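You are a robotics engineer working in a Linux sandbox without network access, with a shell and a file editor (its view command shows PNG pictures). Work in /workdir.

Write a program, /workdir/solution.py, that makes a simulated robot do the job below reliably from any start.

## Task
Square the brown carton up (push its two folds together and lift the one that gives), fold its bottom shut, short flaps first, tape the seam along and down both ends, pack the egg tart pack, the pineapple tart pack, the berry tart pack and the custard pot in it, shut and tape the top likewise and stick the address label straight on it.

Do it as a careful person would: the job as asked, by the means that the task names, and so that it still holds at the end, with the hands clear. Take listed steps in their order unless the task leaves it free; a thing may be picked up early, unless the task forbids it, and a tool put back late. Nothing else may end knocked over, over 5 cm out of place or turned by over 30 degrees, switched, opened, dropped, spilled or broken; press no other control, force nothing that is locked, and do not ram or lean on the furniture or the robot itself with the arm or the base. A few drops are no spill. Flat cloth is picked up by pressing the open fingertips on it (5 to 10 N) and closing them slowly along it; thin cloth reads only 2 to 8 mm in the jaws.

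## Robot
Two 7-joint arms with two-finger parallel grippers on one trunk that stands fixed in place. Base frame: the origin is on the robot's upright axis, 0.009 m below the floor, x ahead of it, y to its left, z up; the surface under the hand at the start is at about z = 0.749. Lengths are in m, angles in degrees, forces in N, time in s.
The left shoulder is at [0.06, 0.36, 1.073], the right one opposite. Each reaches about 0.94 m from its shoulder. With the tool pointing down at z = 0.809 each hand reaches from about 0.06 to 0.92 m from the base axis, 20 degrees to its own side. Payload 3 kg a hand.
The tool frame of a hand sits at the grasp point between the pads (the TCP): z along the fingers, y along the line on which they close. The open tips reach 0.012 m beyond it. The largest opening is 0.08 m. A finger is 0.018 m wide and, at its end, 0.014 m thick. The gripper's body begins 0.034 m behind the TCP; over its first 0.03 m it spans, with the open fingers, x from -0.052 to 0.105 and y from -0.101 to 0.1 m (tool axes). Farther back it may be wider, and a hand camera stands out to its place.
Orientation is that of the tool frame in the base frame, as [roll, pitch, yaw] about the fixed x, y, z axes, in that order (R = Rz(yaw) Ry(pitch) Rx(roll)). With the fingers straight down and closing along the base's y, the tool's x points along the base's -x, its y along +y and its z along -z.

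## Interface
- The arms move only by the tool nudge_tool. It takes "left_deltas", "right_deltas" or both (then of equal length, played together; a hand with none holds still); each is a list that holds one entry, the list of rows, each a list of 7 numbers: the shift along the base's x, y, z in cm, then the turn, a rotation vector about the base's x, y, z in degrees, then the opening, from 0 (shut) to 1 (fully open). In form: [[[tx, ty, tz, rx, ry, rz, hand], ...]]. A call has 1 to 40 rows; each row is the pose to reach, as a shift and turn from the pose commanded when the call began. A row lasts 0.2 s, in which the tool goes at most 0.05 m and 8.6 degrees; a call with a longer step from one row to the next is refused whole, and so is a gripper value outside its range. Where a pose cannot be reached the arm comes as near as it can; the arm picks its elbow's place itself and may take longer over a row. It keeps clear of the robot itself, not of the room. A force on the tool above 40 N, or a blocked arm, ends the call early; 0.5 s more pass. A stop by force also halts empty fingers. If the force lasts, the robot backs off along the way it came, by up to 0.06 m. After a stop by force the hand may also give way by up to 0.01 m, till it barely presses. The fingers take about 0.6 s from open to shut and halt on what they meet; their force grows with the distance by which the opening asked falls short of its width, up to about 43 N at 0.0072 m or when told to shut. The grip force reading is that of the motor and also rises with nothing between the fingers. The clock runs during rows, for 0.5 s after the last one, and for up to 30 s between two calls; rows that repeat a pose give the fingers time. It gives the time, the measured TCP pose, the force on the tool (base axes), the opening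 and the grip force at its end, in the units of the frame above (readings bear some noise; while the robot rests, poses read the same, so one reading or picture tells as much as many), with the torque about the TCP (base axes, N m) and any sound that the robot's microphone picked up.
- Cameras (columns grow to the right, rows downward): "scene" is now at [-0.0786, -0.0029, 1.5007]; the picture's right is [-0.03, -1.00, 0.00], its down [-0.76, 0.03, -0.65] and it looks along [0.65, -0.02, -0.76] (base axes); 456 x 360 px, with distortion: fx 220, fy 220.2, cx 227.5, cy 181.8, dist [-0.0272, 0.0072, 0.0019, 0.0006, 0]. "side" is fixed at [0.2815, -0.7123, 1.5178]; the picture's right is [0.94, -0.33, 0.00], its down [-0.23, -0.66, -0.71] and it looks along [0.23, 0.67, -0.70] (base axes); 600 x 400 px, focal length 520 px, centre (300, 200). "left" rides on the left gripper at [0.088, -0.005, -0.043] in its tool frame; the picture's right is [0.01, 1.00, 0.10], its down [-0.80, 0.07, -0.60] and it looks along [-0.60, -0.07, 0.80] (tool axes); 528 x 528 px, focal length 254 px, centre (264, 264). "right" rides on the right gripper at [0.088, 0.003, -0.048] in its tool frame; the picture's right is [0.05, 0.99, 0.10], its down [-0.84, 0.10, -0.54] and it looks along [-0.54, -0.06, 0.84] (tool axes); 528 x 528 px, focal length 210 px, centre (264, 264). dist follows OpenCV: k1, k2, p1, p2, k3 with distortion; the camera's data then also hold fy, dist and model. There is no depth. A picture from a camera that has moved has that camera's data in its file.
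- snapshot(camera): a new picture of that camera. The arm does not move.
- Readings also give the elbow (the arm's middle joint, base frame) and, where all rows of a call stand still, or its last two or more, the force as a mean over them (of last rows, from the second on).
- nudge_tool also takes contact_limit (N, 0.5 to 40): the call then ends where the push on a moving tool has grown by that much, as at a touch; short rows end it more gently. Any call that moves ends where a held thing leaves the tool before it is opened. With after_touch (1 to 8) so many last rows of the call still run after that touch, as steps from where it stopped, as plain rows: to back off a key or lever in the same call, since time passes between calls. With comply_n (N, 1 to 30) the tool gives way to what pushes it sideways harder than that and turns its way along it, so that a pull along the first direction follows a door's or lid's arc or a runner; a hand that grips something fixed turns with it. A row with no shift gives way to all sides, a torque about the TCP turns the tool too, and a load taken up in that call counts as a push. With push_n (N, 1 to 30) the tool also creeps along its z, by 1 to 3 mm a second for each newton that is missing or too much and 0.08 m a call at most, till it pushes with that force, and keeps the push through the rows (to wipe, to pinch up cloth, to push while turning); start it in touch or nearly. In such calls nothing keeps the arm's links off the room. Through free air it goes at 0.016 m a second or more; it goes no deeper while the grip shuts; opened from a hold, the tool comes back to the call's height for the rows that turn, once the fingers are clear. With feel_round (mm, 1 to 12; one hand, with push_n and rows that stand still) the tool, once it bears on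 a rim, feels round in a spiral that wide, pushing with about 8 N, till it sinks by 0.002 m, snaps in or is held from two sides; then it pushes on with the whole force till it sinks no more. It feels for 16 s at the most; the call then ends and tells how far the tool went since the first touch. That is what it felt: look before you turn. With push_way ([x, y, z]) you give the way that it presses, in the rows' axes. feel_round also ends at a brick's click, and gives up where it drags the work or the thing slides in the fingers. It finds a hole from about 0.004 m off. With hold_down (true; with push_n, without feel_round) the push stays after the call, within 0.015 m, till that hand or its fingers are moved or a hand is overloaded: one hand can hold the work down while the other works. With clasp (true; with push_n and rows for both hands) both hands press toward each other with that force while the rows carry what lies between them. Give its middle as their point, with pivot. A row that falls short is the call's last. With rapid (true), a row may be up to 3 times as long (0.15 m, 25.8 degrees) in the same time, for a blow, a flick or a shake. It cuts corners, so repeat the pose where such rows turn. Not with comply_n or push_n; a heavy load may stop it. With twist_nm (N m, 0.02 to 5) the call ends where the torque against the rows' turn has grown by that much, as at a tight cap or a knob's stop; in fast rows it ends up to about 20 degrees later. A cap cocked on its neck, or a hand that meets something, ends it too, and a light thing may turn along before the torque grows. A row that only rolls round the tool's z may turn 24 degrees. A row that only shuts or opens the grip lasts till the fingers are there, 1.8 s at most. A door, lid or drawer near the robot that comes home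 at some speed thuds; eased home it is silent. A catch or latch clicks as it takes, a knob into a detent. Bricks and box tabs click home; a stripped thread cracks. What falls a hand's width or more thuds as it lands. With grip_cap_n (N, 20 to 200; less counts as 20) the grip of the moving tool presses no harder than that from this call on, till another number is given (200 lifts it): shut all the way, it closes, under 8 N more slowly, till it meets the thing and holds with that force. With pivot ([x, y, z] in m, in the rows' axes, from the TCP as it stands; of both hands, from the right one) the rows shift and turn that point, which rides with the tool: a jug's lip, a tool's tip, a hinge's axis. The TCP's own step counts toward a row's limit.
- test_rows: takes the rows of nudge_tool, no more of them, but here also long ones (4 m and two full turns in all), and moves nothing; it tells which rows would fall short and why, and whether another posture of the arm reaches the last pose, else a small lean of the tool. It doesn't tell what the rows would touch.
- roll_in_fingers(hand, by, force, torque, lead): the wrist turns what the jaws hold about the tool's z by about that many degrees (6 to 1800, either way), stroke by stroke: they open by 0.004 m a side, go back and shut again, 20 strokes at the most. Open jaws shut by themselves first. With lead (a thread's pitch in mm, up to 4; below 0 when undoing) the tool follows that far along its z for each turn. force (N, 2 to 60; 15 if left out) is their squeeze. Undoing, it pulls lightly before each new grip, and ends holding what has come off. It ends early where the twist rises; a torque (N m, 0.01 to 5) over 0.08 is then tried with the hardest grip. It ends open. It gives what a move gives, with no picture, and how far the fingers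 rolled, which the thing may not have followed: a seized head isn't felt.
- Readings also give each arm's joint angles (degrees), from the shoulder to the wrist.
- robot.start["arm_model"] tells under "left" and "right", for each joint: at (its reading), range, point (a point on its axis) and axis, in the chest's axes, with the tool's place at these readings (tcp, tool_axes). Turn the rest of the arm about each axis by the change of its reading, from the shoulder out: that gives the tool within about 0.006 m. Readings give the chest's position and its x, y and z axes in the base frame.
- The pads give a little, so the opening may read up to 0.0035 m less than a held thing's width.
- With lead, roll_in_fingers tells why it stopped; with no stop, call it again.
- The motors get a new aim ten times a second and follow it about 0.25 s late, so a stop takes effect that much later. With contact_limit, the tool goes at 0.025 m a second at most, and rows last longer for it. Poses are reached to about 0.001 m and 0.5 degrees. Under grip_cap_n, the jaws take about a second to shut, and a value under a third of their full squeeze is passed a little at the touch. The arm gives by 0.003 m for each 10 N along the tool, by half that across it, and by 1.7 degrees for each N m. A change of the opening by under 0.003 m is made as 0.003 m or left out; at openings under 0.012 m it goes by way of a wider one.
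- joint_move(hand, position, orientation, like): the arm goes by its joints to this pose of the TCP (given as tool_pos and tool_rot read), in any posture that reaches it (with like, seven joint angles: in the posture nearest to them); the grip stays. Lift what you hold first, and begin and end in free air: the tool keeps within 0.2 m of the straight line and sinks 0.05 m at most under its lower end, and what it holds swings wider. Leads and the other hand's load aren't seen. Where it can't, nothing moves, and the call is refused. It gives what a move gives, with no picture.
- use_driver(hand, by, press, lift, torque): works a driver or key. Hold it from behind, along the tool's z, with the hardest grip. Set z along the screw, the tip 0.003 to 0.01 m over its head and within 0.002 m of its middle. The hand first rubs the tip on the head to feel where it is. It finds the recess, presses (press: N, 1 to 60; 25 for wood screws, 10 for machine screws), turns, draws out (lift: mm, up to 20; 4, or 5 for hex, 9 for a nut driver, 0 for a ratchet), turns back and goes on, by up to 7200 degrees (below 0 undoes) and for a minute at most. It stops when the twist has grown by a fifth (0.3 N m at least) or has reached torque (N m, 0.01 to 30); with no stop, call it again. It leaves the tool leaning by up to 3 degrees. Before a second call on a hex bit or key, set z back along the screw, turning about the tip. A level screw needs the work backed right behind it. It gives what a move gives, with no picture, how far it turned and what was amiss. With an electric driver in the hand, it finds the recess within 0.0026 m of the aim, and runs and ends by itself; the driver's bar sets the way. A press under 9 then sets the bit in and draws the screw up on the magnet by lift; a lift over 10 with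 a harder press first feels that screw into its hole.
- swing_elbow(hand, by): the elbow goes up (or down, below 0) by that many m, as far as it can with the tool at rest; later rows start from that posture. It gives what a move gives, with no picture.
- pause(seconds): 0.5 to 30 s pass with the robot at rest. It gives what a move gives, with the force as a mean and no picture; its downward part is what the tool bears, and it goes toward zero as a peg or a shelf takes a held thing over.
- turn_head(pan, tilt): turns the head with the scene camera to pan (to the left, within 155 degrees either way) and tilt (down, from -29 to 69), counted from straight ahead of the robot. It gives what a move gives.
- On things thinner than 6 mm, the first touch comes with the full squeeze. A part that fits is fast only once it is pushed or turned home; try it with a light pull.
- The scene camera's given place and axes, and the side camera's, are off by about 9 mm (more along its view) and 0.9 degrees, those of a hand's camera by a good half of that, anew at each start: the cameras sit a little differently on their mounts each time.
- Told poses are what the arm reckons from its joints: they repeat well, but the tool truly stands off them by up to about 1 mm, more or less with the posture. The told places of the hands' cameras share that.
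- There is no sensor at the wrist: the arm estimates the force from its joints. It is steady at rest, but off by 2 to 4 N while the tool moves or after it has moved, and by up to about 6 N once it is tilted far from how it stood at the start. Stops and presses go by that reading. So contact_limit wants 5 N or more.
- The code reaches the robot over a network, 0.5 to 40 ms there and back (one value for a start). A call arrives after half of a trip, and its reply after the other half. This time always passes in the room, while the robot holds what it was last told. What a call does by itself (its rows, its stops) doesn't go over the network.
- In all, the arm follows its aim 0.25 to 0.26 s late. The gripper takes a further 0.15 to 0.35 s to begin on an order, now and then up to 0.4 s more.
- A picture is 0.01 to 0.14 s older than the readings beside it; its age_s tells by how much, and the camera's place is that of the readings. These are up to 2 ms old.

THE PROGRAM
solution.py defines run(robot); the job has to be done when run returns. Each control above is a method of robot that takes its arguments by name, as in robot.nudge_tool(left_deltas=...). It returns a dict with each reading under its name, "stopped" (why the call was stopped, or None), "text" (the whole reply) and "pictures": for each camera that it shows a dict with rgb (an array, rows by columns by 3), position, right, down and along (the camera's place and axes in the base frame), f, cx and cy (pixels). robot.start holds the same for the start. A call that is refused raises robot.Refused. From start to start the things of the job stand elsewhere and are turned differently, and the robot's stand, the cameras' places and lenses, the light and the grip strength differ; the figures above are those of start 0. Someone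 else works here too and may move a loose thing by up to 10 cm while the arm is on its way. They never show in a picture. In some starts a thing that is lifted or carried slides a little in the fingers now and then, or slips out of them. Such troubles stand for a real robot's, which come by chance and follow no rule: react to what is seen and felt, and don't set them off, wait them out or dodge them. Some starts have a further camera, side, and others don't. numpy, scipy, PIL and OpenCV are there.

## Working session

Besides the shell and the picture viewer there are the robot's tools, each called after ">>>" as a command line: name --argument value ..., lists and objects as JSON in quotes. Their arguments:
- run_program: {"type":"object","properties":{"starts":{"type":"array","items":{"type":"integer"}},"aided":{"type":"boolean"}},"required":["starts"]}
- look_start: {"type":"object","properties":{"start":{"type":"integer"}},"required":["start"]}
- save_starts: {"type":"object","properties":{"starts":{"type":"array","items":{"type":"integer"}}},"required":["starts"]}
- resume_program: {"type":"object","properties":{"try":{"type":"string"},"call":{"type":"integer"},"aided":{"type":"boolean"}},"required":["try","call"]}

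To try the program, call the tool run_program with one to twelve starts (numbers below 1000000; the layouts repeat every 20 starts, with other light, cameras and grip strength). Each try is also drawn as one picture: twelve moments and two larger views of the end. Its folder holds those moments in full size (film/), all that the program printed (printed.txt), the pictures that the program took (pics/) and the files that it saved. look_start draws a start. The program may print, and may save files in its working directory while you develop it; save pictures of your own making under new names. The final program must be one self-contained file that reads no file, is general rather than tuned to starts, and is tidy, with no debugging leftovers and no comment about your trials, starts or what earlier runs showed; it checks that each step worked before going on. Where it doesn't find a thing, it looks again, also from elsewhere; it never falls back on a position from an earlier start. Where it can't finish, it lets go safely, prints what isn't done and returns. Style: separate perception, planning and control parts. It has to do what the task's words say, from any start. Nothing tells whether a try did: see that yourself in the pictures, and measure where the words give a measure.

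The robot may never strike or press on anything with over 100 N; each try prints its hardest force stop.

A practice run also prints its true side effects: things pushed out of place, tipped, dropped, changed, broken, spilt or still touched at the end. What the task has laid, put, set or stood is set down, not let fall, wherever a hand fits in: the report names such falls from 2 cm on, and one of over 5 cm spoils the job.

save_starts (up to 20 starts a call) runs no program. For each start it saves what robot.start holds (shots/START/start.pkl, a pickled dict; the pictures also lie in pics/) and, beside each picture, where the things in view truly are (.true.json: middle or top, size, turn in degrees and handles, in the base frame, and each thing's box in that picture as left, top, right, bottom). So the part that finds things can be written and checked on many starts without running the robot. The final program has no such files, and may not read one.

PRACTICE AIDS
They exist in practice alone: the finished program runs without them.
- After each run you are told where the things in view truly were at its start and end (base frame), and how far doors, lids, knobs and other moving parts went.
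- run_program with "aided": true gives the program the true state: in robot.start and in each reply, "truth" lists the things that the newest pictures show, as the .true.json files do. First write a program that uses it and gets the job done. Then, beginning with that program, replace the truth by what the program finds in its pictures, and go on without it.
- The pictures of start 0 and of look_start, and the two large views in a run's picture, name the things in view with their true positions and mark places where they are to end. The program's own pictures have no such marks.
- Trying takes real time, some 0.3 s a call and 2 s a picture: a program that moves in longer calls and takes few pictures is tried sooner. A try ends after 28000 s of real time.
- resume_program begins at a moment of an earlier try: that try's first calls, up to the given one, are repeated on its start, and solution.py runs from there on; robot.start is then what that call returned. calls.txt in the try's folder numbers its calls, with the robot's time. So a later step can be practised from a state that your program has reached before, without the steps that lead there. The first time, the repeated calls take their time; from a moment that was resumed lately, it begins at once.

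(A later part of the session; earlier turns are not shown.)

```bash
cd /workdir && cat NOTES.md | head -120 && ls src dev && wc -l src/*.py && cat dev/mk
```

```text
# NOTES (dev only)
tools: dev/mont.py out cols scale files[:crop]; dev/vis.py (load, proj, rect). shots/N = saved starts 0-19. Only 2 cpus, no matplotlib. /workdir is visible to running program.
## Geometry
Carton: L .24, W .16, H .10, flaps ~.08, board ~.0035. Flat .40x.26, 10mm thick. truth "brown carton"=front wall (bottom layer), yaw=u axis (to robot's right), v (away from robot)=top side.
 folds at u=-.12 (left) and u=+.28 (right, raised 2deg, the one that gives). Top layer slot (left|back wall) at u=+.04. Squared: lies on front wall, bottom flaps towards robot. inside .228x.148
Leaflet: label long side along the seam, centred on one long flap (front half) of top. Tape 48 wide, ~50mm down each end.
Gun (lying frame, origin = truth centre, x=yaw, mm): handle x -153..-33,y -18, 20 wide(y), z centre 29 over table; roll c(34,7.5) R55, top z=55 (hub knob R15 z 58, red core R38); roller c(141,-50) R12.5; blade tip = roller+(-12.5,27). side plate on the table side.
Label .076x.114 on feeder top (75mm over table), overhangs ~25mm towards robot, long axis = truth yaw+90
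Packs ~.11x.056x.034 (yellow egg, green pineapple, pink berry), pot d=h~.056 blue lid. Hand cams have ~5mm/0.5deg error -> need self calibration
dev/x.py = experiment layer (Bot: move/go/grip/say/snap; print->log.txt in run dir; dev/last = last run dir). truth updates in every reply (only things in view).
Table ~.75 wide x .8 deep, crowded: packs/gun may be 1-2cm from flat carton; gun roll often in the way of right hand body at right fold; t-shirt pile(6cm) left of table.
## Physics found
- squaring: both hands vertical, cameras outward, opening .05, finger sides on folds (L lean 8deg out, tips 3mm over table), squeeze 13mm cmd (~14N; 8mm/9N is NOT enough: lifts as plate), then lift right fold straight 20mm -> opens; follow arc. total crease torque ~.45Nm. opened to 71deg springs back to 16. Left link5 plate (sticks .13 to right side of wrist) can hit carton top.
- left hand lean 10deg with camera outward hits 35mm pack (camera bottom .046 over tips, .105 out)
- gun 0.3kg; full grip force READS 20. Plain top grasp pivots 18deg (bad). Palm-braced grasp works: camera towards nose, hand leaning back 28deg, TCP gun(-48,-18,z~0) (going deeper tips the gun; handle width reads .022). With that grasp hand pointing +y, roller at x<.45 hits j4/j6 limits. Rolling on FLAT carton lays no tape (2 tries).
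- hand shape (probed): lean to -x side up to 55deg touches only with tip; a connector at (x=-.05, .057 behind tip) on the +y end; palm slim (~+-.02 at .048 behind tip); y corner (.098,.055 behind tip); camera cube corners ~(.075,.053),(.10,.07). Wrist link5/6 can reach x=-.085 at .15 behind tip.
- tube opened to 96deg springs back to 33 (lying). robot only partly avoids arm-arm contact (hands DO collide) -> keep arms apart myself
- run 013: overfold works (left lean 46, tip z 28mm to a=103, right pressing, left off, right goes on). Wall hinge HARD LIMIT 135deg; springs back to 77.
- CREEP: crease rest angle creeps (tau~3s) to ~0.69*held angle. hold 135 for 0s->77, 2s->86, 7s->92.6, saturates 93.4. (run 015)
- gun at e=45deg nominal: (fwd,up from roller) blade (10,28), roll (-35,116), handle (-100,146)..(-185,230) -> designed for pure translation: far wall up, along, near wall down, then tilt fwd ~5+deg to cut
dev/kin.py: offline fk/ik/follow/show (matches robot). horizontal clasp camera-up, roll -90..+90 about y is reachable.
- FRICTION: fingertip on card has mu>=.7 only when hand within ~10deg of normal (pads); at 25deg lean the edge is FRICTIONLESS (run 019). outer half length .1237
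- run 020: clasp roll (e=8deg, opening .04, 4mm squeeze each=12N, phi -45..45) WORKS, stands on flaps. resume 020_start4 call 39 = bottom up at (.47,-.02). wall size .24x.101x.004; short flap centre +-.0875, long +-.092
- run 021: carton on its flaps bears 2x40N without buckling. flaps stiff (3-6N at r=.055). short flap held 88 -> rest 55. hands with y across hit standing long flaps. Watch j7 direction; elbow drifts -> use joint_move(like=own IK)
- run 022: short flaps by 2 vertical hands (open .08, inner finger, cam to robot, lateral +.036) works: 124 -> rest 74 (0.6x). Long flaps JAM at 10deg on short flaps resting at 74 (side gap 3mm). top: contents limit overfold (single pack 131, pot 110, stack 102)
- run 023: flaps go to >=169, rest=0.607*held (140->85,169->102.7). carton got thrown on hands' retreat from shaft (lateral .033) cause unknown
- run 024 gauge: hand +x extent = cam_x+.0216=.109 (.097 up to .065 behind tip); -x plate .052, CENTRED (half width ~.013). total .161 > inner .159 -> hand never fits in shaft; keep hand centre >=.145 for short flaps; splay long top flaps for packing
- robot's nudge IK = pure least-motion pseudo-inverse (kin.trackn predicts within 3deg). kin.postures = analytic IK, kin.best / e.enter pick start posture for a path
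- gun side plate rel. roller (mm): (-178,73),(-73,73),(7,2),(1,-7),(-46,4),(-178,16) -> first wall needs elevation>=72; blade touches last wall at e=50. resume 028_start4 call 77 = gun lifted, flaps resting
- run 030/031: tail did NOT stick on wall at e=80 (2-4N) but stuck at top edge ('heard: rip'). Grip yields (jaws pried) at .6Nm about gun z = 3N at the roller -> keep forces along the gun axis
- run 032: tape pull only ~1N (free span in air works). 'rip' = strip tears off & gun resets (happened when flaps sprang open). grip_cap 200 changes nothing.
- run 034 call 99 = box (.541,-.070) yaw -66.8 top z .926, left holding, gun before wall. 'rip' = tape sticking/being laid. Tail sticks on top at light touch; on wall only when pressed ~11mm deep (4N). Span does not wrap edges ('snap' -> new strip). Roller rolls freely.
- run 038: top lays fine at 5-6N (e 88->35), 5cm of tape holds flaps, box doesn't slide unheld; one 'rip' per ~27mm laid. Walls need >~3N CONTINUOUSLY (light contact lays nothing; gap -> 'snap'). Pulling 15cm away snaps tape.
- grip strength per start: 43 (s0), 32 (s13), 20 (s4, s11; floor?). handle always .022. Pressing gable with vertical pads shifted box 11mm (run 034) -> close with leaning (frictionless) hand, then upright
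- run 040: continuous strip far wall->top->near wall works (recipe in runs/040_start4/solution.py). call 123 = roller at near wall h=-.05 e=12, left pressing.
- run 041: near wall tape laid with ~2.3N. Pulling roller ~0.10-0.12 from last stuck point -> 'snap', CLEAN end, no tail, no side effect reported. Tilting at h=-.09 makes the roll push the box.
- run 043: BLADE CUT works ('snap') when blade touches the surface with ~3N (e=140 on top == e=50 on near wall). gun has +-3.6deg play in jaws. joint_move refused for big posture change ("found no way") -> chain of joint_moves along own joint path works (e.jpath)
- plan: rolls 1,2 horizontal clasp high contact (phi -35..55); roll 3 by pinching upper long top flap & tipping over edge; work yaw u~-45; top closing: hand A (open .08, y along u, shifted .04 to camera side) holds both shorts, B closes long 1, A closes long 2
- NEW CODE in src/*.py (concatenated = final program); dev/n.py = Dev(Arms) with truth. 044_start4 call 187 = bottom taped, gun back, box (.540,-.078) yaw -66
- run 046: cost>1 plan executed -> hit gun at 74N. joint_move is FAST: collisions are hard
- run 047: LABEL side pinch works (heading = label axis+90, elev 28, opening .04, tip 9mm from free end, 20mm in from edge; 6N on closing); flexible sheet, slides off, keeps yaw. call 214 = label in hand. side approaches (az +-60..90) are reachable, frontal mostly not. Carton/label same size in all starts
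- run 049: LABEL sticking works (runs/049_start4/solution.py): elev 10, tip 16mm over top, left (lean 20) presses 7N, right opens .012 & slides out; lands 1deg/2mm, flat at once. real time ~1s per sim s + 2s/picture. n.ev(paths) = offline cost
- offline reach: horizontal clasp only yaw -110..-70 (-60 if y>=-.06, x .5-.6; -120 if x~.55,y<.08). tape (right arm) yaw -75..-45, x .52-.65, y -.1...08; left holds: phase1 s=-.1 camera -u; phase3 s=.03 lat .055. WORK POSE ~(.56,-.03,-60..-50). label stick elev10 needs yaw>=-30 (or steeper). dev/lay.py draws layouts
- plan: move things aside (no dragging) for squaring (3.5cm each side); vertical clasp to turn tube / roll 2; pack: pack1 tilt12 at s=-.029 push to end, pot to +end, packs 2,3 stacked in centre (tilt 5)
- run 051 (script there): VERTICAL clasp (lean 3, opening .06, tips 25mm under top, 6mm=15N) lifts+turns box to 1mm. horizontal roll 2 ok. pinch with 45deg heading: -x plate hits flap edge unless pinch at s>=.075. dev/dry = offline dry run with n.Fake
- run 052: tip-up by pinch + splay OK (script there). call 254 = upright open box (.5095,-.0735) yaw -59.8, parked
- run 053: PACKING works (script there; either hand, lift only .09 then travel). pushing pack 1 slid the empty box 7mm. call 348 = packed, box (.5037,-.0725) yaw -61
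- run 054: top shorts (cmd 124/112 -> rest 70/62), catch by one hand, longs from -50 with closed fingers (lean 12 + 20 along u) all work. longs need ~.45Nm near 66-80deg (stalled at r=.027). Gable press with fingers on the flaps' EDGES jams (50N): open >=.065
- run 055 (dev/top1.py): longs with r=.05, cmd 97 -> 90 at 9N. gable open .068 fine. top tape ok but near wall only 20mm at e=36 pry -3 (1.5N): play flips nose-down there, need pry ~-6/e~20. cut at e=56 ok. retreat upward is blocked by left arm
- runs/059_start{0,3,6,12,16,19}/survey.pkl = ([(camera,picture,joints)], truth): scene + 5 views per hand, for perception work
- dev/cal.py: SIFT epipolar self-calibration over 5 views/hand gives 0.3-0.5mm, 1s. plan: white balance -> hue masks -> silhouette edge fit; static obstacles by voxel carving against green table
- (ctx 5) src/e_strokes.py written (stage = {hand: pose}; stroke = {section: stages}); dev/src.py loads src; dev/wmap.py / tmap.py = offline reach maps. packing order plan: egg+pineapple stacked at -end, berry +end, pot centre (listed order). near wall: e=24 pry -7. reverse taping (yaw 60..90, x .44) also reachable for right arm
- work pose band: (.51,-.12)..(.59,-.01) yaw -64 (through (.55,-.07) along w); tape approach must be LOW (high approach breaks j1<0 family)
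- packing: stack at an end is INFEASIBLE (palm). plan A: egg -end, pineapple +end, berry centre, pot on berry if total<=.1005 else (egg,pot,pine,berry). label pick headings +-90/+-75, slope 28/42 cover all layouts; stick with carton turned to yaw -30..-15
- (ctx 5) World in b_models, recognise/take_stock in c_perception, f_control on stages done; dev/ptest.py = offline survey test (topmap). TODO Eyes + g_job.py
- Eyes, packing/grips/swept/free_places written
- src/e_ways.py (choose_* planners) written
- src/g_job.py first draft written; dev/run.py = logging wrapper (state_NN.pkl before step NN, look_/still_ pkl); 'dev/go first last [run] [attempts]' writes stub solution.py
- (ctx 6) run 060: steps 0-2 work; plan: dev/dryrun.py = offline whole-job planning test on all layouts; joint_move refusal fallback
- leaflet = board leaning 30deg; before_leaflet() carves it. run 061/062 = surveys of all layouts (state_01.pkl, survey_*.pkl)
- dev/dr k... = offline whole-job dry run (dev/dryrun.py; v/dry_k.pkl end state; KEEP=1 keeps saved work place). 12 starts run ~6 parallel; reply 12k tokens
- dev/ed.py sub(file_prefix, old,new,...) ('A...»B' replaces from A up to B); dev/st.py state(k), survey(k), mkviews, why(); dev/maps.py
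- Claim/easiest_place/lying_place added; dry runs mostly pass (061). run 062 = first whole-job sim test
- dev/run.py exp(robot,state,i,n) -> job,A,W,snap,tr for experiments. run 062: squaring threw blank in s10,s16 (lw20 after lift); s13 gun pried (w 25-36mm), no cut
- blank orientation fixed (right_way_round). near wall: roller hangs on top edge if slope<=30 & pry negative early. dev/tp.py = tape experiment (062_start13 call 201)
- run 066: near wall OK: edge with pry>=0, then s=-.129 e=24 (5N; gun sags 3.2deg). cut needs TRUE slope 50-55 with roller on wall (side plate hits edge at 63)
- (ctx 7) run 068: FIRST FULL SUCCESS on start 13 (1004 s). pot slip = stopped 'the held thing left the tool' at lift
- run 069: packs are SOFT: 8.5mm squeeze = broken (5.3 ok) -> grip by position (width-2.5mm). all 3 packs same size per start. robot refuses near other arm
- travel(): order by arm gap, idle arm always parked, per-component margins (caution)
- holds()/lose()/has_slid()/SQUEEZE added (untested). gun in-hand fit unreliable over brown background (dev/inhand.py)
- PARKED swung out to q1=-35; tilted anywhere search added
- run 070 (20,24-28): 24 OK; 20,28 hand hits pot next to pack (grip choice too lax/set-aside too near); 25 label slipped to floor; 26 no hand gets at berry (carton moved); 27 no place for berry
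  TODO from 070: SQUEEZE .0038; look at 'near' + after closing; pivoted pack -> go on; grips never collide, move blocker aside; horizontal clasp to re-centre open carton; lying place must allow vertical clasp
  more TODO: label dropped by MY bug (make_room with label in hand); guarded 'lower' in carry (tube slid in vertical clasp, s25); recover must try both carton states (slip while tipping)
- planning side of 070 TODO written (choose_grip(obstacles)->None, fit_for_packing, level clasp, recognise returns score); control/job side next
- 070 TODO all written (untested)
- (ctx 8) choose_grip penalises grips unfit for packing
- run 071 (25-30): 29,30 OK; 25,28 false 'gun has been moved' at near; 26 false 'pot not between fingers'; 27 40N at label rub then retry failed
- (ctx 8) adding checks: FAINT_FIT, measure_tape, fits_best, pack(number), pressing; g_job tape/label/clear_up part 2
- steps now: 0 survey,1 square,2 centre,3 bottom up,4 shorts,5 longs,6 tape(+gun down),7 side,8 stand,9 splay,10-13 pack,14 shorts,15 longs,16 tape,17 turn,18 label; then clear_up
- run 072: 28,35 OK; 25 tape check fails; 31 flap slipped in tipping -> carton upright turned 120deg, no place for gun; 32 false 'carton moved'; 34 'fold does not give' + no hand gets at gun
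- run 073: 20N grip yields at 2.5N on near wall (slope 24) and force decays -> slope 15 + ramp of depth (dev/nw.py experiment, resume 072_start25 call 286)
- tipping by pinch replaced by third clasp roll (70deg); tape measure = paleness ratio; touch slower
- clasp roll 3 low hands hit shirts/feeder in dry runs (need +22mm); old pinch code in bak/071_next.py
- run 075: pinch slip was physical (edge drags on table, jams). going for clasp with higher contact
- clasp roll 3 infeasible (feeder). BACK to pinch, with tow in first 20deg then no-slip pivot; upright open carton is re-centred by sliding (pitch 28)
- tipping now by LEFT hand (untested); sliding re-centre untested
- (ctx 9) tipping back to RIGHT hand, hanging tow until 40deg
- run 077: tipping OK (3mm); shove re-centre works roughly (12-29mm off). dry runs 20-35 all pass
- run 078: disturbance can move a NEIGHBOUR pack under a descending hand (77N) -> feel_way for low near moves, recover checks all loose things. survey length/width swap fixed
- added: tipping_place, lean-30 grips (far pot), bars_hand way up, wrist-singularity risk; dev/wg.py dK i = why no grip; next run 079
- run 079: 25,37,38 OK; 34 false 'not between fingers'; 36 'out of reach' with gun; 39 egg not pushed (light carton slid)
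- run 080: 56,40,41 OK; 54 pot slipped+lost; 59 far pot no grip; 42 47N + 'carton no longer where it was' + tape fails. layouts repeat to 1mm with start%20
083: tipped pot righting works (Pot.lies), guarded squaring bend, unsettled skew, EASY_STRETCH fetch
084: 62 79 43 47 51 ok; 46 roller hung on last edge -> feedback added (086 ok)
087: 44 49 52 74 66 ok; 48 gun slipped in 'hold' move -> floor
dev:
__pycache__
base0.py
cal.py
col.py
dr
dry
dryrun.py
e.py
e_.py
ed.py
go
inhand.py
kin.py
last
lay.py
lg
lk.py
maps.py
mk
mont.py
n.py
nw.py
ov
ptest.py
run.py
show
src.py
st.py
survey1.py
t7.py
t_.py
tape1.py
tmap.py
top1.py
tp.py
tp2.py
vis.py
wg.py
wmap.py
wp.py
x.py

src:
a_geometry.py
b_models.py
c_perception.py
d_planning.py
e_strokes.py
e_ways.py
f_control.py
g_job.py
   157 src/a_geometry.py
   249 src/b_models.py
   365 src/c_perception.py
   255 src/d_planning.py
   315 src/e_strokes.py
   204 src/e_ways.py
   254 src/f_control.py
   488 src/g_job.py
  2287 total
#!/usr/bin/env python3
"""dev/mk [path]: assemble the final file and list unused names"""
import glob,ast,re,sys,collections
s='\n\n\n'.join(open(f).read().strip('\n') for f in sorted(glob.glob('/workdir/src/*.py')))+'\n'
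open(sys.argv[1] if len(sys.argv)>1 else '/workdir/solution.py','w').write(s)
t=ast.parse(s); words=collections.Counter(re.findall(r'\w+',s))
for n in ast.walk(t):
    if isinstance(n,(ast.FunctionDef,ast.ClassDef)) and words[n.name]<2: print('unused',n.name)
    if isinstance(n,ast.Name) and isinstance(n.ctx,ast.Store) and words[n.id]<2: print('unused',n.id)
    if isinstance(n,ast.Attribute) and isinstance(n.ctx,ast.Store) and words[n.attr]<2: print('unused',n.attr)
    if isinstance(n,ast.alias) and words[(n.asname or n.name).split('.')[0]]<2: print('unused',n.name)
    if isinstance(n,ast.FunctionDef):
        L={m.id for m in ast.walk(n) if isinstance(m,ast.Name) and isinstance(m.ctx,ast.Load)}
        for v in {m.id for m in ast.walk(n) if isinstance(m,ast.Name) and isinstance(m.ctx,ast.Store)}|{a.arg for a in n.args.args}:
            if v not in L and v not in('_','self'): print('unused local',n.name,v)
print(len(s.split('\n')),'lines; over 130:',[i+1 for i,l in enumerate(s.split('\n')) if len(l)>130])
```

```bash
cd /workdir && cat src/f_control.py
```

```text
# ======================================================================================
# Control
# ======================================================================================

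ROW_TIME, MOST_ROWS = 0.2, 40


class Arms:
    """Both arms: poses in, robot calls out."""

    def __init__(self, robot, world):
        self.robot, self.world, self.reading = robot, world, robot.start
        self.aim = {hand: self.pose(hand) for hand in HANDS}
        self.opening = {hand: min(self.width(hand), WIDEST) for hand in HANDS}

    def pose(self, hand):
        rotation = Rotation.from_euler("xyz", self.reading[hand + "_tool_rot"], degrees=True)
        return pose(self.reading[hand + "_tool_pos"], rotation.as_matrix())

    def force(self, hand):
        return np.array(self.reading[hand + "_wrist_force"])

    def width(self, hand):
        return self.reading[hand + "_gripper_width"]

    def holds(self, hand):
        """Whether something thicker than a sheet is pressed between the fingers."""
        return self.width(hand) > 0.012 and self.reading[hand + "_grip_force"] > 2

    def heard(self, sound):
        return sound in self.reading.get("heard", "")

    def joints(self):
        return {hand: np.array(self.reading[hand + "_joint angles"]) for hand in HANDS}

    def balls(self, but_for=None):
        return {hand: hand_balls(self.width(hand), self.world.load(hand, but_for)) for hand in HANDS}

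    def _call(self, control, **arguments):
        self.reading = getattr(self.robot, control)(**arguments)
        for hand, (thing, grip) in list(self.world.held.items()):
            thing.frame = self.pose(hand) @ inv(grip)
            if hand + " hand): the held thing left" in (self.reading["stopped"] or ""):
                self.world.lose(hand)

    def _play(self, rows, **options):
        """Send rows of poses ({hand: poses}). False if the robot stopped on the way."""
        for first in range(0, max(map(len, rows.values())), MOST_ROWS):
            part = {hand: poses[first:first + MOST_ROWS] for hand, poses in rows.items()}
            deltas = {hand + "_deltas": [[[*map(float, (row[:3, 3] - self.aim[hand][:3, 3]) * 100),
                                           *map(float, rotation_between(self.aim[hand], row)),
                                           float(np.clip(self.opening[hand] / WIDEST, 0, 1))] for row in poses]]
                      for hand, poses in part.items()}
            self._call("nudge_tool", **deltas, **options)
            if self.reading["stopped"] or any("out of reach" in key for key in self.reading):
                self.aim.update({hand: self.pose(hand) for hand in part})
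                return False
            self.aim.update({hand: poses[-1] for hand, poses in part.items()})
        return True

    def try_move(self, stages, speed=0.15, turning=35, settle=0, **options):
        """Go through stages in straight lines. False if stopped on the way."""
        now = {hand: self.aim[hand] for stage in stages for hand in stage}
        rows = subdivide([now] + stages, speed * ROW_TIME, turning * ROW_TIME)
        return self._play({hand: poses[1:] + poses[-1:] * settle for hand, poses in rows.items()}, **options)

    def move(self, stages, speed=0.15, **options):
        if not self.try_move(stages, speed, **options):
            raise Trouble("a move was cut short (%s)" % (self.reading["stopped"] or "out of reach"))

    def touch(self, stage, limit=6):
        """Go slowly toward a stage. True if something was met before it."""
        return not self.try_move([stage], 0.012, contact_limit=limit)

    def feel_way(self, stages):
        """Go slowly through stages that are low enough to meet a thing that has been moved there."""
        self.move(stages, 0.025, settle=2, contact_limit=12)

    def withdraw(self, hand, length=0.06):
        return self.try_move([{hand: up(0.01) @ self.aim[hand] @ up(-length)}], 0.06)

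    def grip(self, openings, **options):
        if not options and all(self.opening[hand] == opening for hand, opening in openings.items()):
            return
        self.opening.update(openings)
        self._play({hand: [self.aim[hand]] * 2 for hand in openings}, **options)

    def wait(self, seconds):
        self._call("pause", seconds=seconds)

    def plan(self, stages, alone=False):
        return plan_stroke(stages, self.joints(), self.balls(but_for=self.world.label), self.world.obstacles(), alone)

    def _routes(self, goals, caution):
        """Routes for a list of (hand, posture), one arm after the other, or None."""
        joints, balls, routes = self.joints(), self.balls(), []
        least_gap = min(0.1 * caution, arms_gap(joints, balls), arms_gap({**joints, **dict(goals)}, balls)) - 0.005
        for hand, goal in goals:
            start, joints[hand] = joints[hand], goal
            other_arm = body_balls(OTHER[hand], joints[OTHER[hand]], balls[OTHER[hand]])
            route = (arms_gap(joints, balls) > least_gap
                     and plan_route(hand, start, goal, balls[hand], other_arm, self.world.obstacles(), caution))
            if not route:
                return None
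            routes.append((hand, route))
        return routes

    def travel(self, goals):
        """Bring arms to postures ({hand: joints}) through free air; the one that is in the other's way goes first."""
        orders = sorted(itertools.permutations(goals.items()),
                        key=lambda order: -arms_gap({**self.joints(), **dict(order[:1])}, self.balls()))
        orders += [((OTHER[order[0][0]], PARKED), *order) for order in orders]
        routes = next(filter(None, (self._routes(order, caution) for caution in (1, 0.5) for order in orders)), None)
        if routes is None:
            raise Trouble("no free way for the arm")
        for hand, route in routes:
            for via in route:
                for leg in short_legs(hand, self.joints()[hand], via):
                    if abs(leg - self.joints()[hand]).max() > 2:
                        self._joint_move(hand, leg)

    def _joint_move(self, hand, joints):
        target = tool_pose(hand, joints)
        angles = Rotation.from_matrix(target[:3, :3]).as_euler("xyz", degrees=True)
        try:
            self._call("joint_move", hand=hand, position=target[:3, 3].tolist(), orientation=angles.tolist(),
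                       like=joints.tolist())
        except self.robot.Refused:
            if abs(joints - self.joints()[hand]).max() < 20:
                return self.move([{hand: target}])
            self._joint_move(hand, (joints + self.joints()[hand]) / 2)
            return self._joint_move(hand, joints)
        self.aim[hand] = self.pose(hand) if self.reading["stopped"] else target
        if self.reading["stopped"]:
            raise Trouble("the arm was stopped (%s)" % self.reading["stopped"])

    def reach(self, stages):
        """Go to each hand's first pose in the stages, in a posture from which the rest can be followed.

        A hand that has no part in them is parked.
        """
        goals, cost = self.plan(stages)
        if cost > 1:
            raise Trouble("the work is out of the arms' reach")
        self.travel({**AT_REST, **goals})

    def park(self, *hands):
        self.travel({hand: PARKED for hand in hands or HANDS})


class Eyes:
    """Takes the cameras where they see the things, and keeps the world up to date."""

    def __init__(self, arms, world):
        self.arms, self.world, self.corrections = arms, world, {}

    def views(self, cameras):
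        arms, views = self.arms, []
        arms.wait(0.5)
        bodies = {hand: np.column_stack(body_balls(hand, arms.joints()[hand], hand_balls(arms.width(hand)))) for hand in HANDS}
        for camera in cameras:
            blocks = hand_blocks(arms.pose(camera), arms.width(camera)) if camera in HANDS else []
            balls = np.vstack([body[:9] if hand == camera else body for hand, body in bodies.items()])
            views.append(View(camera, arms.robot.snapshot(camera=camera)["pictures"][camera], blocks, balls))
            if self.corrections:
                views[-1].correct(*self.corrections[camera])
        return views

    def survey(self):
        """See the whole table, learn how the cameras sit, and find all things."""
        self.arms.park()
        self.arms.robot.turn_head(pan=-3, tilt=50)
        for twist in (0, 25, -25):
            views = self.views(["scene"])
            for hand in HANDS:
                for frame in survey_poses(hand, twist):
                    self.arms.reach([{hand: frame}])
                    views += self.views([hand])
            mounts, spots = calibrate(views)
            for camera, mount in mounts.items():
                self.corrections[camera] = mount, white_balance([view for view in views if view.camera == camera])
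            for view in views:
                view.correct(*self.corrections[view.camera])
            missing = take_stock(self.world, views, spots)
            if not missing:
                return
        raise Trouble("not to be seen: " + ", ".join(missing))

    def look_at(self, place, twist=0, height=0.27):
        """Pictures of a place from the head and from the empty hands."""
        stage = {}
        for hand in sorted(HANDS, key=lambda hand: norm(SHOULDER[hand] - place)):
            if hand not in self.world.held:
                for bearing in (117 + twist, 150, 180, 210):
                    frame = viewpoint(place, -END[hand] * bearing, height)
                    goals, cost = self.arms.plan([{**stage, hand: frame}], alone=not stage)
                    if (cost < 0.6 and path_clearance([frame], hand_balls(WIDEST), self.world.obstacles()) > 0.04
                            and arms_gap({**AT_REST, **goals}, self.arms.balls()) > 0.04):
                        stage[hand] = frame
                        break
        if stage:
            self.arms.reach([stage])
            self.arms.grip(dict.fromkeys(stage, WIDEST))
        return self.views([*stage, "scene"])

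    def locate(self, *forms, freedoms=PLACE):
        """Measure where a thing is, and give the one of its possible forms that it has.

        If it has gone from its place, seek it on the whole table, also from other sides and further off.
        """
        thing = forms[0]
        for twist, height in ((0, 0.27), (35, 0.33), (-25, 0.36)):
            top = max(block.corners()[:, 2].max() for block in thing.blocks())
            views = self.look_at(np.append(thing.frame[:2, 3], (self.world.height + top) / 2), twist, height)
            searches = [(freedoms, False, SURE_FIT), (freedoms, True, GOOD_FIT)][len(forms) > 1:]
            if twist and thing in self.world.loose():
                searches.append((freedoms + TILT, True, GOOD_FIT))
            for *search, wanted in searches:
                scores = [recognise(self.world, form, views, *search) for form in forms]
                if max(scores) >= wanted:
                    return forms[np.argmax(scores)]
        raise Trouble("the %s is not to be seen" % thing.name)

    def still_there(self, thing, cameras, **tolerances):
        """Whether the cameras, as they stand, see a thing in its known place."""
        return is_in_place(self.world, thing, self.views(cameras), **tolerances)

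    def check_loose_things(self):
        views = self.views(CAMERAS)
        for thing in self.world.loose():
            if not is_in_place(self.world, thing, views, SURE_FIT, 0.004):
                self.locate(thing)

    def measure_tape(self):
        """How much of the carton's upper seam is taped, and how far the tape goes down each end."""
        carton = self.world.carton
        self.arms.reach([both(lambda end: viewpoint(carton.seam_end(end)[:3, 3], yaw_of(carton.seam_end(end)), 0.16))])
        self.arms.grip(dict.fromkeys(HANDS, WIDEST))
        views = self.views(HANDS)
        if not recognise(self.world, carton, views):
            raise Trouble("the carton is not as it should be after taping")
        edges = [carton.seam_end(end) for end in (-1, 1)]
        return (sum(taped_length(views, edge @ turn(Z, 180), carton.HALF[0]) for edge in edges),
                [taped_length(views, edge @ turn(Y, 90), 0.05) for edge in edges])

    def measure_hold(self, hand):
        """See whether a held pack or pot has slid in the fingers, and if so, note how it is held now."""
        thing, _ = self.world.held[hand]
        squeezed = thing.but(width=self.arms.width(hand) + 0.001) if isinstance(thing, Pack) else thing
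        twin, score = fit(squeezed, self.views([hand]), ("x", "y") + TILT)
        if score > GOOD_FIT and twin.offset_from(thing) > 0.006:
            self.world.held[hand] = thing, inv(twin.frame) @ self.arms.pose(hand)
```

```bash
cd /workdir && cat src/g_job.py
```

```text
# ======================================================================================
# The job
# ======================================================================================

ATTEMPTS = 4
SQUEEZE = 0.0038    # the goods are soft: the fingers shut on them only by this much


def expect(condition, complaint):
    if not condition:
        raise Trouble(complaint)


class Worker:
    """What all steps share: making room, going to a thing, taking it and setting it down."""

    def __init__(self, robot):
        self.world = World()
        self.arms = Arms(robot, self.world)
        self.eyes = Eyes(self.arms, self.world)
        self.work_space = Claim()
        self.other_cartons = []    # how else the carton may turn out to lie if the move under way fails
        self.doubted = None        # the thing that last seemed moved, where it was thought to be
        self.bad_places = []       # where setting the held thing down has failed; the first gets a second chance

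    def make_room(self, claim, but_for=None):
        """Set the loose things that lie in a claim aside."""
        for thing in [thing for thing, _ in self.world.held.values()] + self.world.loose():
            if thing not in (but_for, self.world.label) and (self.hand_with(thing) or claim.covers(thing)):
                self.take(thing, neighbours_stay=but_for in self.world.goods)
                self.set_down(thing, free_places(self.world, thing, claim, self.work_space))

    def approach(self, thing, stroke, openings):
        """Go to the start of a stroke on a thing, and see from there that it has not been moved meanwhile."""
        hands = sorted({hand for stage in whole(stroke) for hand in stage})
        self.arms.grip(openings)
        self.arms.reach(whole(stroke))
        if not self.eyes.still_there(thing, hands + ["scene"] * (thing is self.world.carton), least_fit=0.9 * GOOD_FIT):
            planned = thing.but()
            self.eyes.locate(thing)
            expect(thing.offset_from(planned) < 0.006, "the %s is no longer where it was" % thing.name)
            self.arms.grip(openings)
            self.arms.reach(whole(stroke))

    def keep_eye_on(self, thing, cameras):
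        """Stop if a thing seems moved from close by, unless a better look has since shown it in that very place."""
        if not (self.doubted and thing.offset_from(self.doubted) < 0.006 or self.eyes.still_there(thing, cameras, within=0.022)):
            self.doubted = thing.but()
            raise Trouble("the %s has been moved" % thing.name)

    def begin(self, stroke, left, right, cartons=()):
        """Make room for a stroke on the carton and go to its start, with the hands opened so far."""
        self.make_room(Claim(swept(stroke, hands_with(max(left, right)), cartons), cartons[-1:]))
        self.approach(self.world.carton, stroke, {"left": left, "right": right})

    def hand_with(self, thing):
        return next((hand for hand, held in self.world.held.items() if held[0] is thing), None)

    def take(self, thing, neighbours_stay=False):
        arms, world = self.arms, self.world
        if self.hand_with(thing):
            return
        choice = choose_grip(world, thing, arms.joints(), world.obstacles(thing)[1:])
        crowded = not choice and not neighbours_stay
        if crowded:
            choice = choose_grip(world, thing, arms.joints(), world.fixed[2:] + world.carton.blocks())
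        expect(choice, "no hand can get at the " + thing.name)
        hand, grip, opening = choice
        stroke = setting_down(hand, thing.frame @ grip)
        if crowded:
            self.make_room(Claim(swept(stroke, hands_with(opening))), thing)
        self.approach(thing, stroke, {hand: opening})
        arms.feel_way(stroke["near"])
        self.keep_eye_on(thing, [hand])
        expect(not arms.touch(*stroke["down"], limit=10), "the hand met something on its way to the " + thing.name)
        self.keep_eye_on(thing, [hand])
        if thing is self.world.gun:
            arms.grip({hand: 0}, grip_cap_n=200)
        else:
            arms.grip({hand: thing["width"] - SQUEEZE}, grip_cap_n=20)
        if not arms.holds(hand) or arms.width(hand) > thing["width"] + 0.004:
            arms.grip({hand: opening})
            raise Trouble("the fingers missed the " + thing.name)
        self.world.held[hand] = thing, grip
        arms.move(stroke["leave"], 0.1)
        expect(arms.holds(hand), "the %s has slipped out" % thing.name)

    def release(self, thing, opening):
        hand = self.hand_with(thing)
        expect(hand, "the %s has slipped out" % thing.name)
        del self.world.held[hand]
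        self.arms.grip({hand: opening})

    def set_down(self, thing, *choices):
        """Set a held thing down in one of these lists of frames: in the first frame that the hand gets to well."""
        arms, world, hand = self.arms, self.world, self.hand_with(thing)
        for limit, frame in ((limit, frame) for frames in choices for limit, most in ((0.5, 60), (0.9, None))
                             for frame in frames[:most]):
            stroke = setting_down(hand, up(-0.002) @ frame @ world.held[hand][1])
            if (all(apart(frame, bad)[0] > 0.02 for bad in self.bad_places[1:])
                    and room_in(swept(stroke, hands_with(opening_for(thing))), world.obstacles()[1:]) > 0.002
                    and arms.plan(whole(stroke), alone=True)[1] < limit):
                break
        else:
            raise Trouble("there is no place for the " + thing.name)
        self.bad_places.append(frame)
        arms.reach(whole(stroke))
        arms.feel_way(stroke["near"])
        arms.touch(*stroke["down"])
        self.release(thing, opening_for(thing))
        thing.frame, self.bad_places = frame, []
        arms.move(stroke["leave"])
        if not recognise(world, thing, self.eyes.views([hand])):
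            self.eyes.locate(thing)

    def recover(self):
        """After a trouble: hands off the work, and see where things are now."""
        arms, world = self.arms, self.world
        arms.wait(1)
        for hand, (thing, _) in list(world.held.items()):
            if thing is not world.label and not arms.holds(hand):
                world.lose(hand)
        for hand in HANDS:
            if path_clearance([arms.pose(hand)], arms.balls()[hand], world.obstacles()) < 0.03:
                arms.withdraw(hand)
        if world.feeder:
            world.carton = self.eyes.locate(world.carton, *self.other_cartons)
            self.other_cartons = []
            self.eyes.check_loose_things()


class Job(Worker):
    """The steps of the job. Each can be taken up again after a trouble."""

    def __init__(self, robot):
        super().__init__(robot)
        self.work_place = self.lying_place = self.tipping_place = None
        self.gun_at_home = self.gun_place = self.label_hold = self.label_way = None
        self.strip_laid = self.label_laid = False

    def steps(self):
        shut = [("fold the short flaps at the %s", self.fold_shorts), ("fold the long flaps at the %s", self.fold_longs),
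                ("tape the %s", self.tape)]
        return [("find the things", self.survey), ("square the carton up", self.square),
                ("bring the carton between the arms", lambda: self.centre(self.lying_place)),
                ("turn the carton bottom up", lambda: self.roll(-180)),
                *((name % "bottom", step) for name, step in shut),
                ("lay the carton on its side", lambda: self.roll(-270)), ("stand the carton up", self.stand_up),
                ("spread the top flaps", self.splay),
                *(("pack item %d of 4" % (number + 1), functools.partial(self.pack, number)) for number in range(4)),
                *((name % "top", step) for name, step in shut),
                ("turn the carton for the label", self.turn_for_label), ("stick the label on", self.label)]

    def survey(self):
        self.eyes.survey()
        self.gun_at_home = self.world.gun.but()
        self.work_place, self.lying_place, self.tipping_place, self.work_space = choose_work_places(self.world)

    def squeeze(self):
        """The force with which the hands press the carton between them."""
        return (self.arms.force("right") - self.arms.force("left")) @ unit(
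            (self.arms.pose("right") - self.arms.pose("left"))[:3, 3]) / 2

    def see_carton(self, expected, *measures):
        """Find the carton, which ought to be like this now, and measure it."""
        self.world.carton = expected
        self.eyes.locate(expected, freedoms=PLACE + measures)
        self.other_cartons = []
        return np.array([expected[measure] for measure in measures])

    def square(self):
        if isinstance(self.world.carton, Blank):
            self.open_blank()
        self.see_carton(self.world.carton)
        expect(abs(self.world.carton["skew"]) < 10, "the carton has not stayed square")

    def open_blank(self):
        arms, blank = self.arms, self.world.carton
        stroke = squaring(blank)
        _, lifter = stroke["near"][0]
        tube = Carton().but(flat(*at(blank.frame, 0.063, 0, 0), wrap(yaw_of(blank.frame) + 90, 180) - 90))
        self.begin(stroke, 0.05, 0.05, [tube])
        arms.feel_way(stroke["near"][:-1])
        self.keep_eye_on(blank, CAMERAS)
        arms.move(stroke["near"][-1:], 0.04, settle=2)
        self.other_cartons = [blank, tube]
        slack, unloaded = self.squeeze(), arms.force(lifter)[2]
        arms.move(stroke["lift"], 0.025, settle=2)
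        if self.squeeze() - slack > 18:
            arms.move((stroke["near"] + stroke["lift"])[::-1], 0.05)
            raise Trouble("the fold does not give")
        arms.move(stroke["raise"], 0.05, settle=2)
        for press in (0.006, 0.007, 0.008):
            if arms.force(lifter)[2] - unloaded < 15:
                stroke = squaring(blank, press)
                arms.move(stroke["raise"][-1:], settle=2)
        arms.move(stroke["make way"][:1], 0.05)
        arms.move(stroke["make way"][1:], 0.2)
        arms.move(stroke["bend"], 0.05, settle=2)
        arms.touch(*stroke["bend home"], limit=10)
        arms.wait(5)
        arms.move(stroke["leave"], 0.06)
        self.world.carton = tube

    def carry(self, frame, tip):
        """Clasp the carton between both hands and bring it into a frame, rolled to `tip`."""
        arms, carton = self.arms, self.world.carton
        goal, opening = carton.but(frame, tip=tip), 0.06 if tip == carton["tip"] else 0.04
        stroke = clasping(carton, goal)
        self.begin(stroke, opening, opening, carry_path(carton, goal, 0))
        arms.feel_way(stroke["near"])
        slack, wanted = self.squeeze(), 4 if carton.stands_open() else 16 if self.world.packed else 11
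        for squeeze in np.arange(0.002, 0.013, 0.0015):
            stroke = clasping(carton, goal, squeeze)
            arms.move(stroke["squeeze"], 0.03, settle=2)
            if self.squeeze() - slack > wanted:
                break
        else:
            raise Trouble("the hands do not feel the carton")
        self.other_cartons = [carton, goal]
        arms.move(stroke["carry"], 0.1, turning=25)
        arms.touch(*stroke["lower"], limit=10)
        self.world.carton = goal
        arms.move(stroke["leave"], 0.08)
        self.see_carton(goal)

    def centre(self, frame):
        carton = self.world.carton
        if carton.stands_open():
            frame = frame @ shift(0, at(inv(frame), carton.frame[:3, 3])[1], 0)
        distance, angle = apart(carton.frame, frame)
        if distance > 0.02 or angle > 5:
            self.carry(frame, carton["tip"])

    def roll(self, tip):
        """Give the carton a quarter turn about its seams."""
        if self.world.carton["tip"] != tip:
            self.centre(self.work_place if tip % 180 else self.lying_place)
            self.carry(self.lying_place if tip % 180 else self.work_place, tip)

    def stand_up(self):
        if self.world.carton["tip"] == -360:
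            return
        self.centre(self.tipping_place)
        arms, carton = self.arms, self.world.carton
        goal = carton.but(self.work_place, tip=-360)
        stroke = tipping(carton, goal)
        self.begin(stroke, WIDEST, 0.03, tipping_path(carton, goal))
        arms.move(stroke["near"], 0.06)
        arms.grip({"right": 0}, grip_cap_n=20)
        self.other_cartons = [carton, goal]
        try:
            arms.move(stroke["tip"], 0.08, turning=25)
        finally:
            arms.grip({"right": 0.02})
        arms.move(stroke["leave"])
        self.see_carton(goal)

    def splay(self):
        self.centre(self.work_place)
        arms, splayed = self.arms, self.world.carton.bent("top", y=-50)
        stroke = splaying(splayed)
        self.begin(stroke, 0.06, 0.06)
        arms.move(stroke["near"] + stroke["bend"], 0.06)
        arms.wait(6)
        arms.move(stroke["leave"], 0.08)
        expect(max(self.see_carton(splayed, "top+y", "top-y")) < -30, "the top flaps have sprung back")

    def pack(self, number):
        """The first two goods go to the ends of the carton, the others one on the other between them."""
        world, order = self.world, list(self.world.goods)
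        if Carton.BOARD + order[2]["height"] + order[3]["height"] > 0.1:
            order.insert(1, order.pop())
        thing, end = order[number], (-1, 1, 0, 0)[number]
        floor = Carton.BOARD + (order[2]["height"] if number == 3 else 0)
        if thing not in world.packed:
            self.put_in(thing, end, floor)
        self.see_carton(world.carton)

    def put_in(self, thing, end, floor):
        arms, world = self.arms, self.world
        self.centre(self.work_place)
        self.take(thing)
        for _ in range(3):
            if not fit_for_packing(world.held[self.hand_with(thing)][1]):
                self.set_down(thing, free_places(world, thing, self.work_space, Claim(thing.balls())))
                self.take(thing)
        hand = self.hand_with(thing)
        side = min((1, -1), key=lambda option: arms.plan(whole(packing(world.carton, hand, *world.held[hand], end, floor, option)))[1])
        self.approach(world.carton, packing(world.carton, hand, *world.held[hand], end, floor, side), {})
        expect(arms.holds(hand), "the %s has slipped out" % thing.name)
        self.eyes.measure_hold(hand)
        expect(fit_for_packing(world.held[hand][1]), "the %s sits askew in the fingers" % thing.name)
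        stroke = packing(world.carton, hand, *world.held[hand], end, floor, side)
        arms.move(stroke["near"], 0.1)
        arms.touch(*stroke["down"])
        self.release(thing, thing["width"] + 0.01)
        world.packed.append(thing)
        arms.move(stroke["clear"], 0.08)
        if end:
            arms.grip({hand: 0})
            arms.move(stroke["behind"], 0.08)
            arms.move(stroke["push"], 0.03, turning=15)
            for opening in (0.025, 0.048, 0.068, 0.05):
                arms.grip({hand: opening})
        arms.move(stroke["leave"])
        thing.frame = world.carton.frame @ flat(end * (0.056 + thing["width"] / 2), 0, floor + abs(end) * Carton.BOARD, 90)
        if not self.eyes.still_there(thing, [hand], least_fit=0.75 * GOOD_FIT, within=0.025):
            self.eyes.locate(thing)
            if any(abs(at(inv(world.carton.frame), thing.frame[:3, 3])[:2]) > Carton.HALF):
                world.packed.remove(thing)
                raise Trouble("the %s is not in the carton" % thing.name)

    def fold_shorts(self):
        """Bend the short flaps in as far as the carton's content allows, so that they spring back less."""
        self.centre(self.work_place)
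        arms, world, carton = self.arms, self.world, self.world.carton
        angles = {-1: 150, 1: 150}
        for end, thing in zip(angles, world.packed):
            angles[end] = np.interp(thing["height"], (0.035, 0.056, 0.065), (124, 112, 105))
        stroke = min((folding_shorts(carton, angles, sides) for sides in itertools.product((-1, 1), repeat=2)),
                     key=lambda option: arms.plan(whole(option))[1])
        self.begin(stroke, WIDEST, WIDEST)
        arms.move(stroke["near"], 0.1)
        arms.move(stroke["bend"], 0.045)
        arms.wait(7)
        arms.move(stroke["leave"], 0.07)
        self.see_carton(carton.bent(carton.upper_end(), x=0.58 * min(angles.values())))
        unbent = [world.carton.but(**{carton.upper_end() + side: 0}) for side in ("+x", "-x")]
        expect(fits_best(world, world.carton, unbent, self.eyes.views(CAMERAS)), "a short flap still stands")

    def fold_longs(self):
        self.centre(self.work_place)
        arms, carton, catch = self.arms, self.world.carton, bool(self.world.packed)
        end = carton.upper_end()
        stroke = folding_longs(carton, min(carton[end + "+y"], carton[end + "-y"]) - 12, catch)
        self.begin(stroke, 0, WIDEST * catch)
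        if catch:
            arms.move(stroke["near"] + stroke["first"], 0.06)
            arms.grip({"right": 0})
        arms.move(stroke["half"], 0.06)
        arms.move(stroke["bend"], 0.04)
        arms.wait(6)
        arms.move(stroke["leave"], 0.08)
        expect(min(self.see_carton(carton.bent(end, x=85, y=52), end + "+y", end + "-y")) > 35, "a long flap has sprung back")

    def tape(self):
        if not self.strip_laid:
            self.lay_strip()
        gun = self.world.gun
        if self.hand_with(gun):
            own_place = [] if self.work_space.covers(gun.but(self.gun_place)) else [self.gun_place]
            self.set_down(gun, own_place, free_places(self.world, gun, Claim(), self.work_space), [self.gun_place])
        seam, ends = self.eyes.measure_tape()
        self.strip_laid = False
        expect(seam > 0.2 and min(ends) > 0.02, "the tape does not cover the seam and both ends")
        self.other_cartons = []

    def lay_strip(self):
        self.centre(self.work_place)
        arms, world, carton = self.arms, self.world, self.world.carton
        stroke = taping(carton)
        if not self.hand_with(world.gun):
            self.make_room(Claim(swept(stroke, hands_with(0.068, Gun().but(inv(GUN_GRIP)).balls()))), world.gun)
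            self.gun_place = world.gun.frame
            self.take(world.gun)
        self.approach(carton, stroke, {"left": 0.068})
        arms.move(stroke["hold"], 0.05)
        arms.move(stroke["near"], 0.1, settle=2)
        unloaded = arms.force("right")[2]
        arms.move(stroke["first end"], 0.03)
        arms.move(stroke["tack"], 0.03)
        world.carton = carton.bent(carton.upper_end(), x=90, y=90)
        self.other_cartons = [carton]
        arms.move(stroke["make way"], 0.2)
        arms.move(stroke["seam"], 0.05)
        arms.opening["left"] = 0.02
        arms.move(stroke["come back"], 0.2)
        arms.move(stroke["hold again"], 0.04)
        arms.move(stroke["edge"], 0.03, settle=2)
        for further in np.arange(1.5, 11, 1.5):
            if arms.force("right")[2] - unloaded < 4.5:    # the roller has dropped over the edge
                break
            stroke = taping(carton.varied("x", -further))
            arms.move(stroke["edge"][-1:], 0.03, settle=2)
        arms.move(stroke["last end"], 0.03)
        for stage in stroke["cut"]:
            arms.move([stage], 0.05)
            if arms.heard("snap"):
                break
        self.strip_laid = True
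        arms.move(stroke["leave"], 0.1)

    def turn_for_label(self):
        goal = choose_label_place(self.world, self.gun_at_home)
        if goal.offset_from(self.world.carton) > 0.01:
            self.carry(goal.frame, goal["tip"])

    def peel_label(self):
        arms, world = self.arms, self.world
        choice = choose_label_hold(world, world.carton)
        expect(choice, "the hand cannot get at the label")
        self.label_hold, stroke = choice[0], peeling(world.label, *choice)
        self.label_way = whole(stroke)
        later = sticking(label_spot(world.carton, self.label_hold[0]), self.label_hold, 10)
        self.make_room(Claim(np.vstack([swept(part, hands_with(0.04)) for part in (stroke, later)])))
        self.approach(world.label, stroke, {"right": 0.04})
        arms.move(stroke["near"], 0.1)
        arms.move(stroke["pinch"], 0.04)
        arms.grip({"right": 0})
        world.held["right"] = world.label, inv(world.label.frame) @ arms.pose("right")
        arms.move(stroke["peel"], 0.03)

    def lay_label(self):
        arms, world = self.arms, self.world
        if not self.hand_with(world.label):
            self.eyes.locate(world.label)
            self.peel_label()
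        spot = label_spot(world.carton, self.label_hold[0])
        stroke = sticking(spot, self.label_hold, 10)
        self.approach(world.carton, stroke, {"left": 0.03})
        arms.move(stroke["lay"], 0.04)
        arms.move(stroke["near"], 0.1)
        expect(self.hand_with(world.label), "the label has slipped out")
        arms.touch(*stroke["pin"], limit=25)
        world.held.pop("right", None)
        world.label.frame, self.label_laid = spot, True
        arms.grip({"right": 0.012})
        arms.move(stroke["let go"], 0.02)
        arms.move(stroke["leave"], 0.1)

    def label(self):
        if not self.label_laid:
            self.lay_label()
        arms, world = self.arms, self.world
        spot = label_spot(world.carton, self.label_hold[0])
        stroke = pressing(spot, self.label_hold)
        self.approach(world.carton, stroke, {"left": 0.03})
        for over, near, down, off in stroke.values():
            arms.move([over, near], 0.1)
            arms.touch(down, limit=10)
            arms.move([off], 0.1)
        self.eyes.locate(world.label)
        expect(apart(world.label.frame, spot)[0] < 0.025 and abs(wrap(yaw_of(world.label.frame) - yaw_of(spot), 180)) < 8,
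               "the label does not sit straight on the carton")

    def clear_up(self):
        """Put back what the hands still hold, and the gun, and take the hands out of the way."""
        arms, world, gun, home = self.arms, self.world, self.world.gun, self.gun_at_home
        for hand, (thing, _) in list(world.held.items()):
            if thing is world.label:
                arms.reach(self.label_way[::-1])
                arms.move(self.label_way[:1:-1], 0.05)
                self.release(thing, 0.04)
                arms.move(self.label_way[1::-1], 0.05)
            elif thing is not gun:
                self.set_down(thing, free_places(world, thing, Claim(), Claim()))
        if home and (self.hand_with(gun) or gun.offset_from(home) > 0.02):
            self.take(gun)
            near_home = sorted(free_places(world, gun, Claim(), Claim()), key=lambda frame: gun.but(frame).offset_from(home))
            self.set_down(gun, [home.frame], near_home)
            expect(gun.offset_from(home) < 0.04, "the gun is not back in its place")

    def attempt(self, step):
        for number in range(ATTEMPTS):
            try:
                if number:
                    self.recover()
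                return step()
            except Trouble as trouble:
                print("Trouble: %s." % trouble)
        raise Trouble("%d attempts have failed" % ATTEMPTS)


def run(robot):
    job = Job(robot)
    to_do = job.steps()
    try:
        while to_do:
            job.attempt(to_do[0][1])
            del to_do[0]
    except Trouble as trouble:
        print("Giving up: %s. Not done: %s." % (trouble, "; ".join(name for name, _ in to_do)))
    for name, step in (("clear up", job.clear_up), ("take the hands away", job.arms.park)):
        try:
            job.attempt(step)
        except Trouble as trouble:
            print("Giving up: %s. Not done: %s." % (trouble, name))
```

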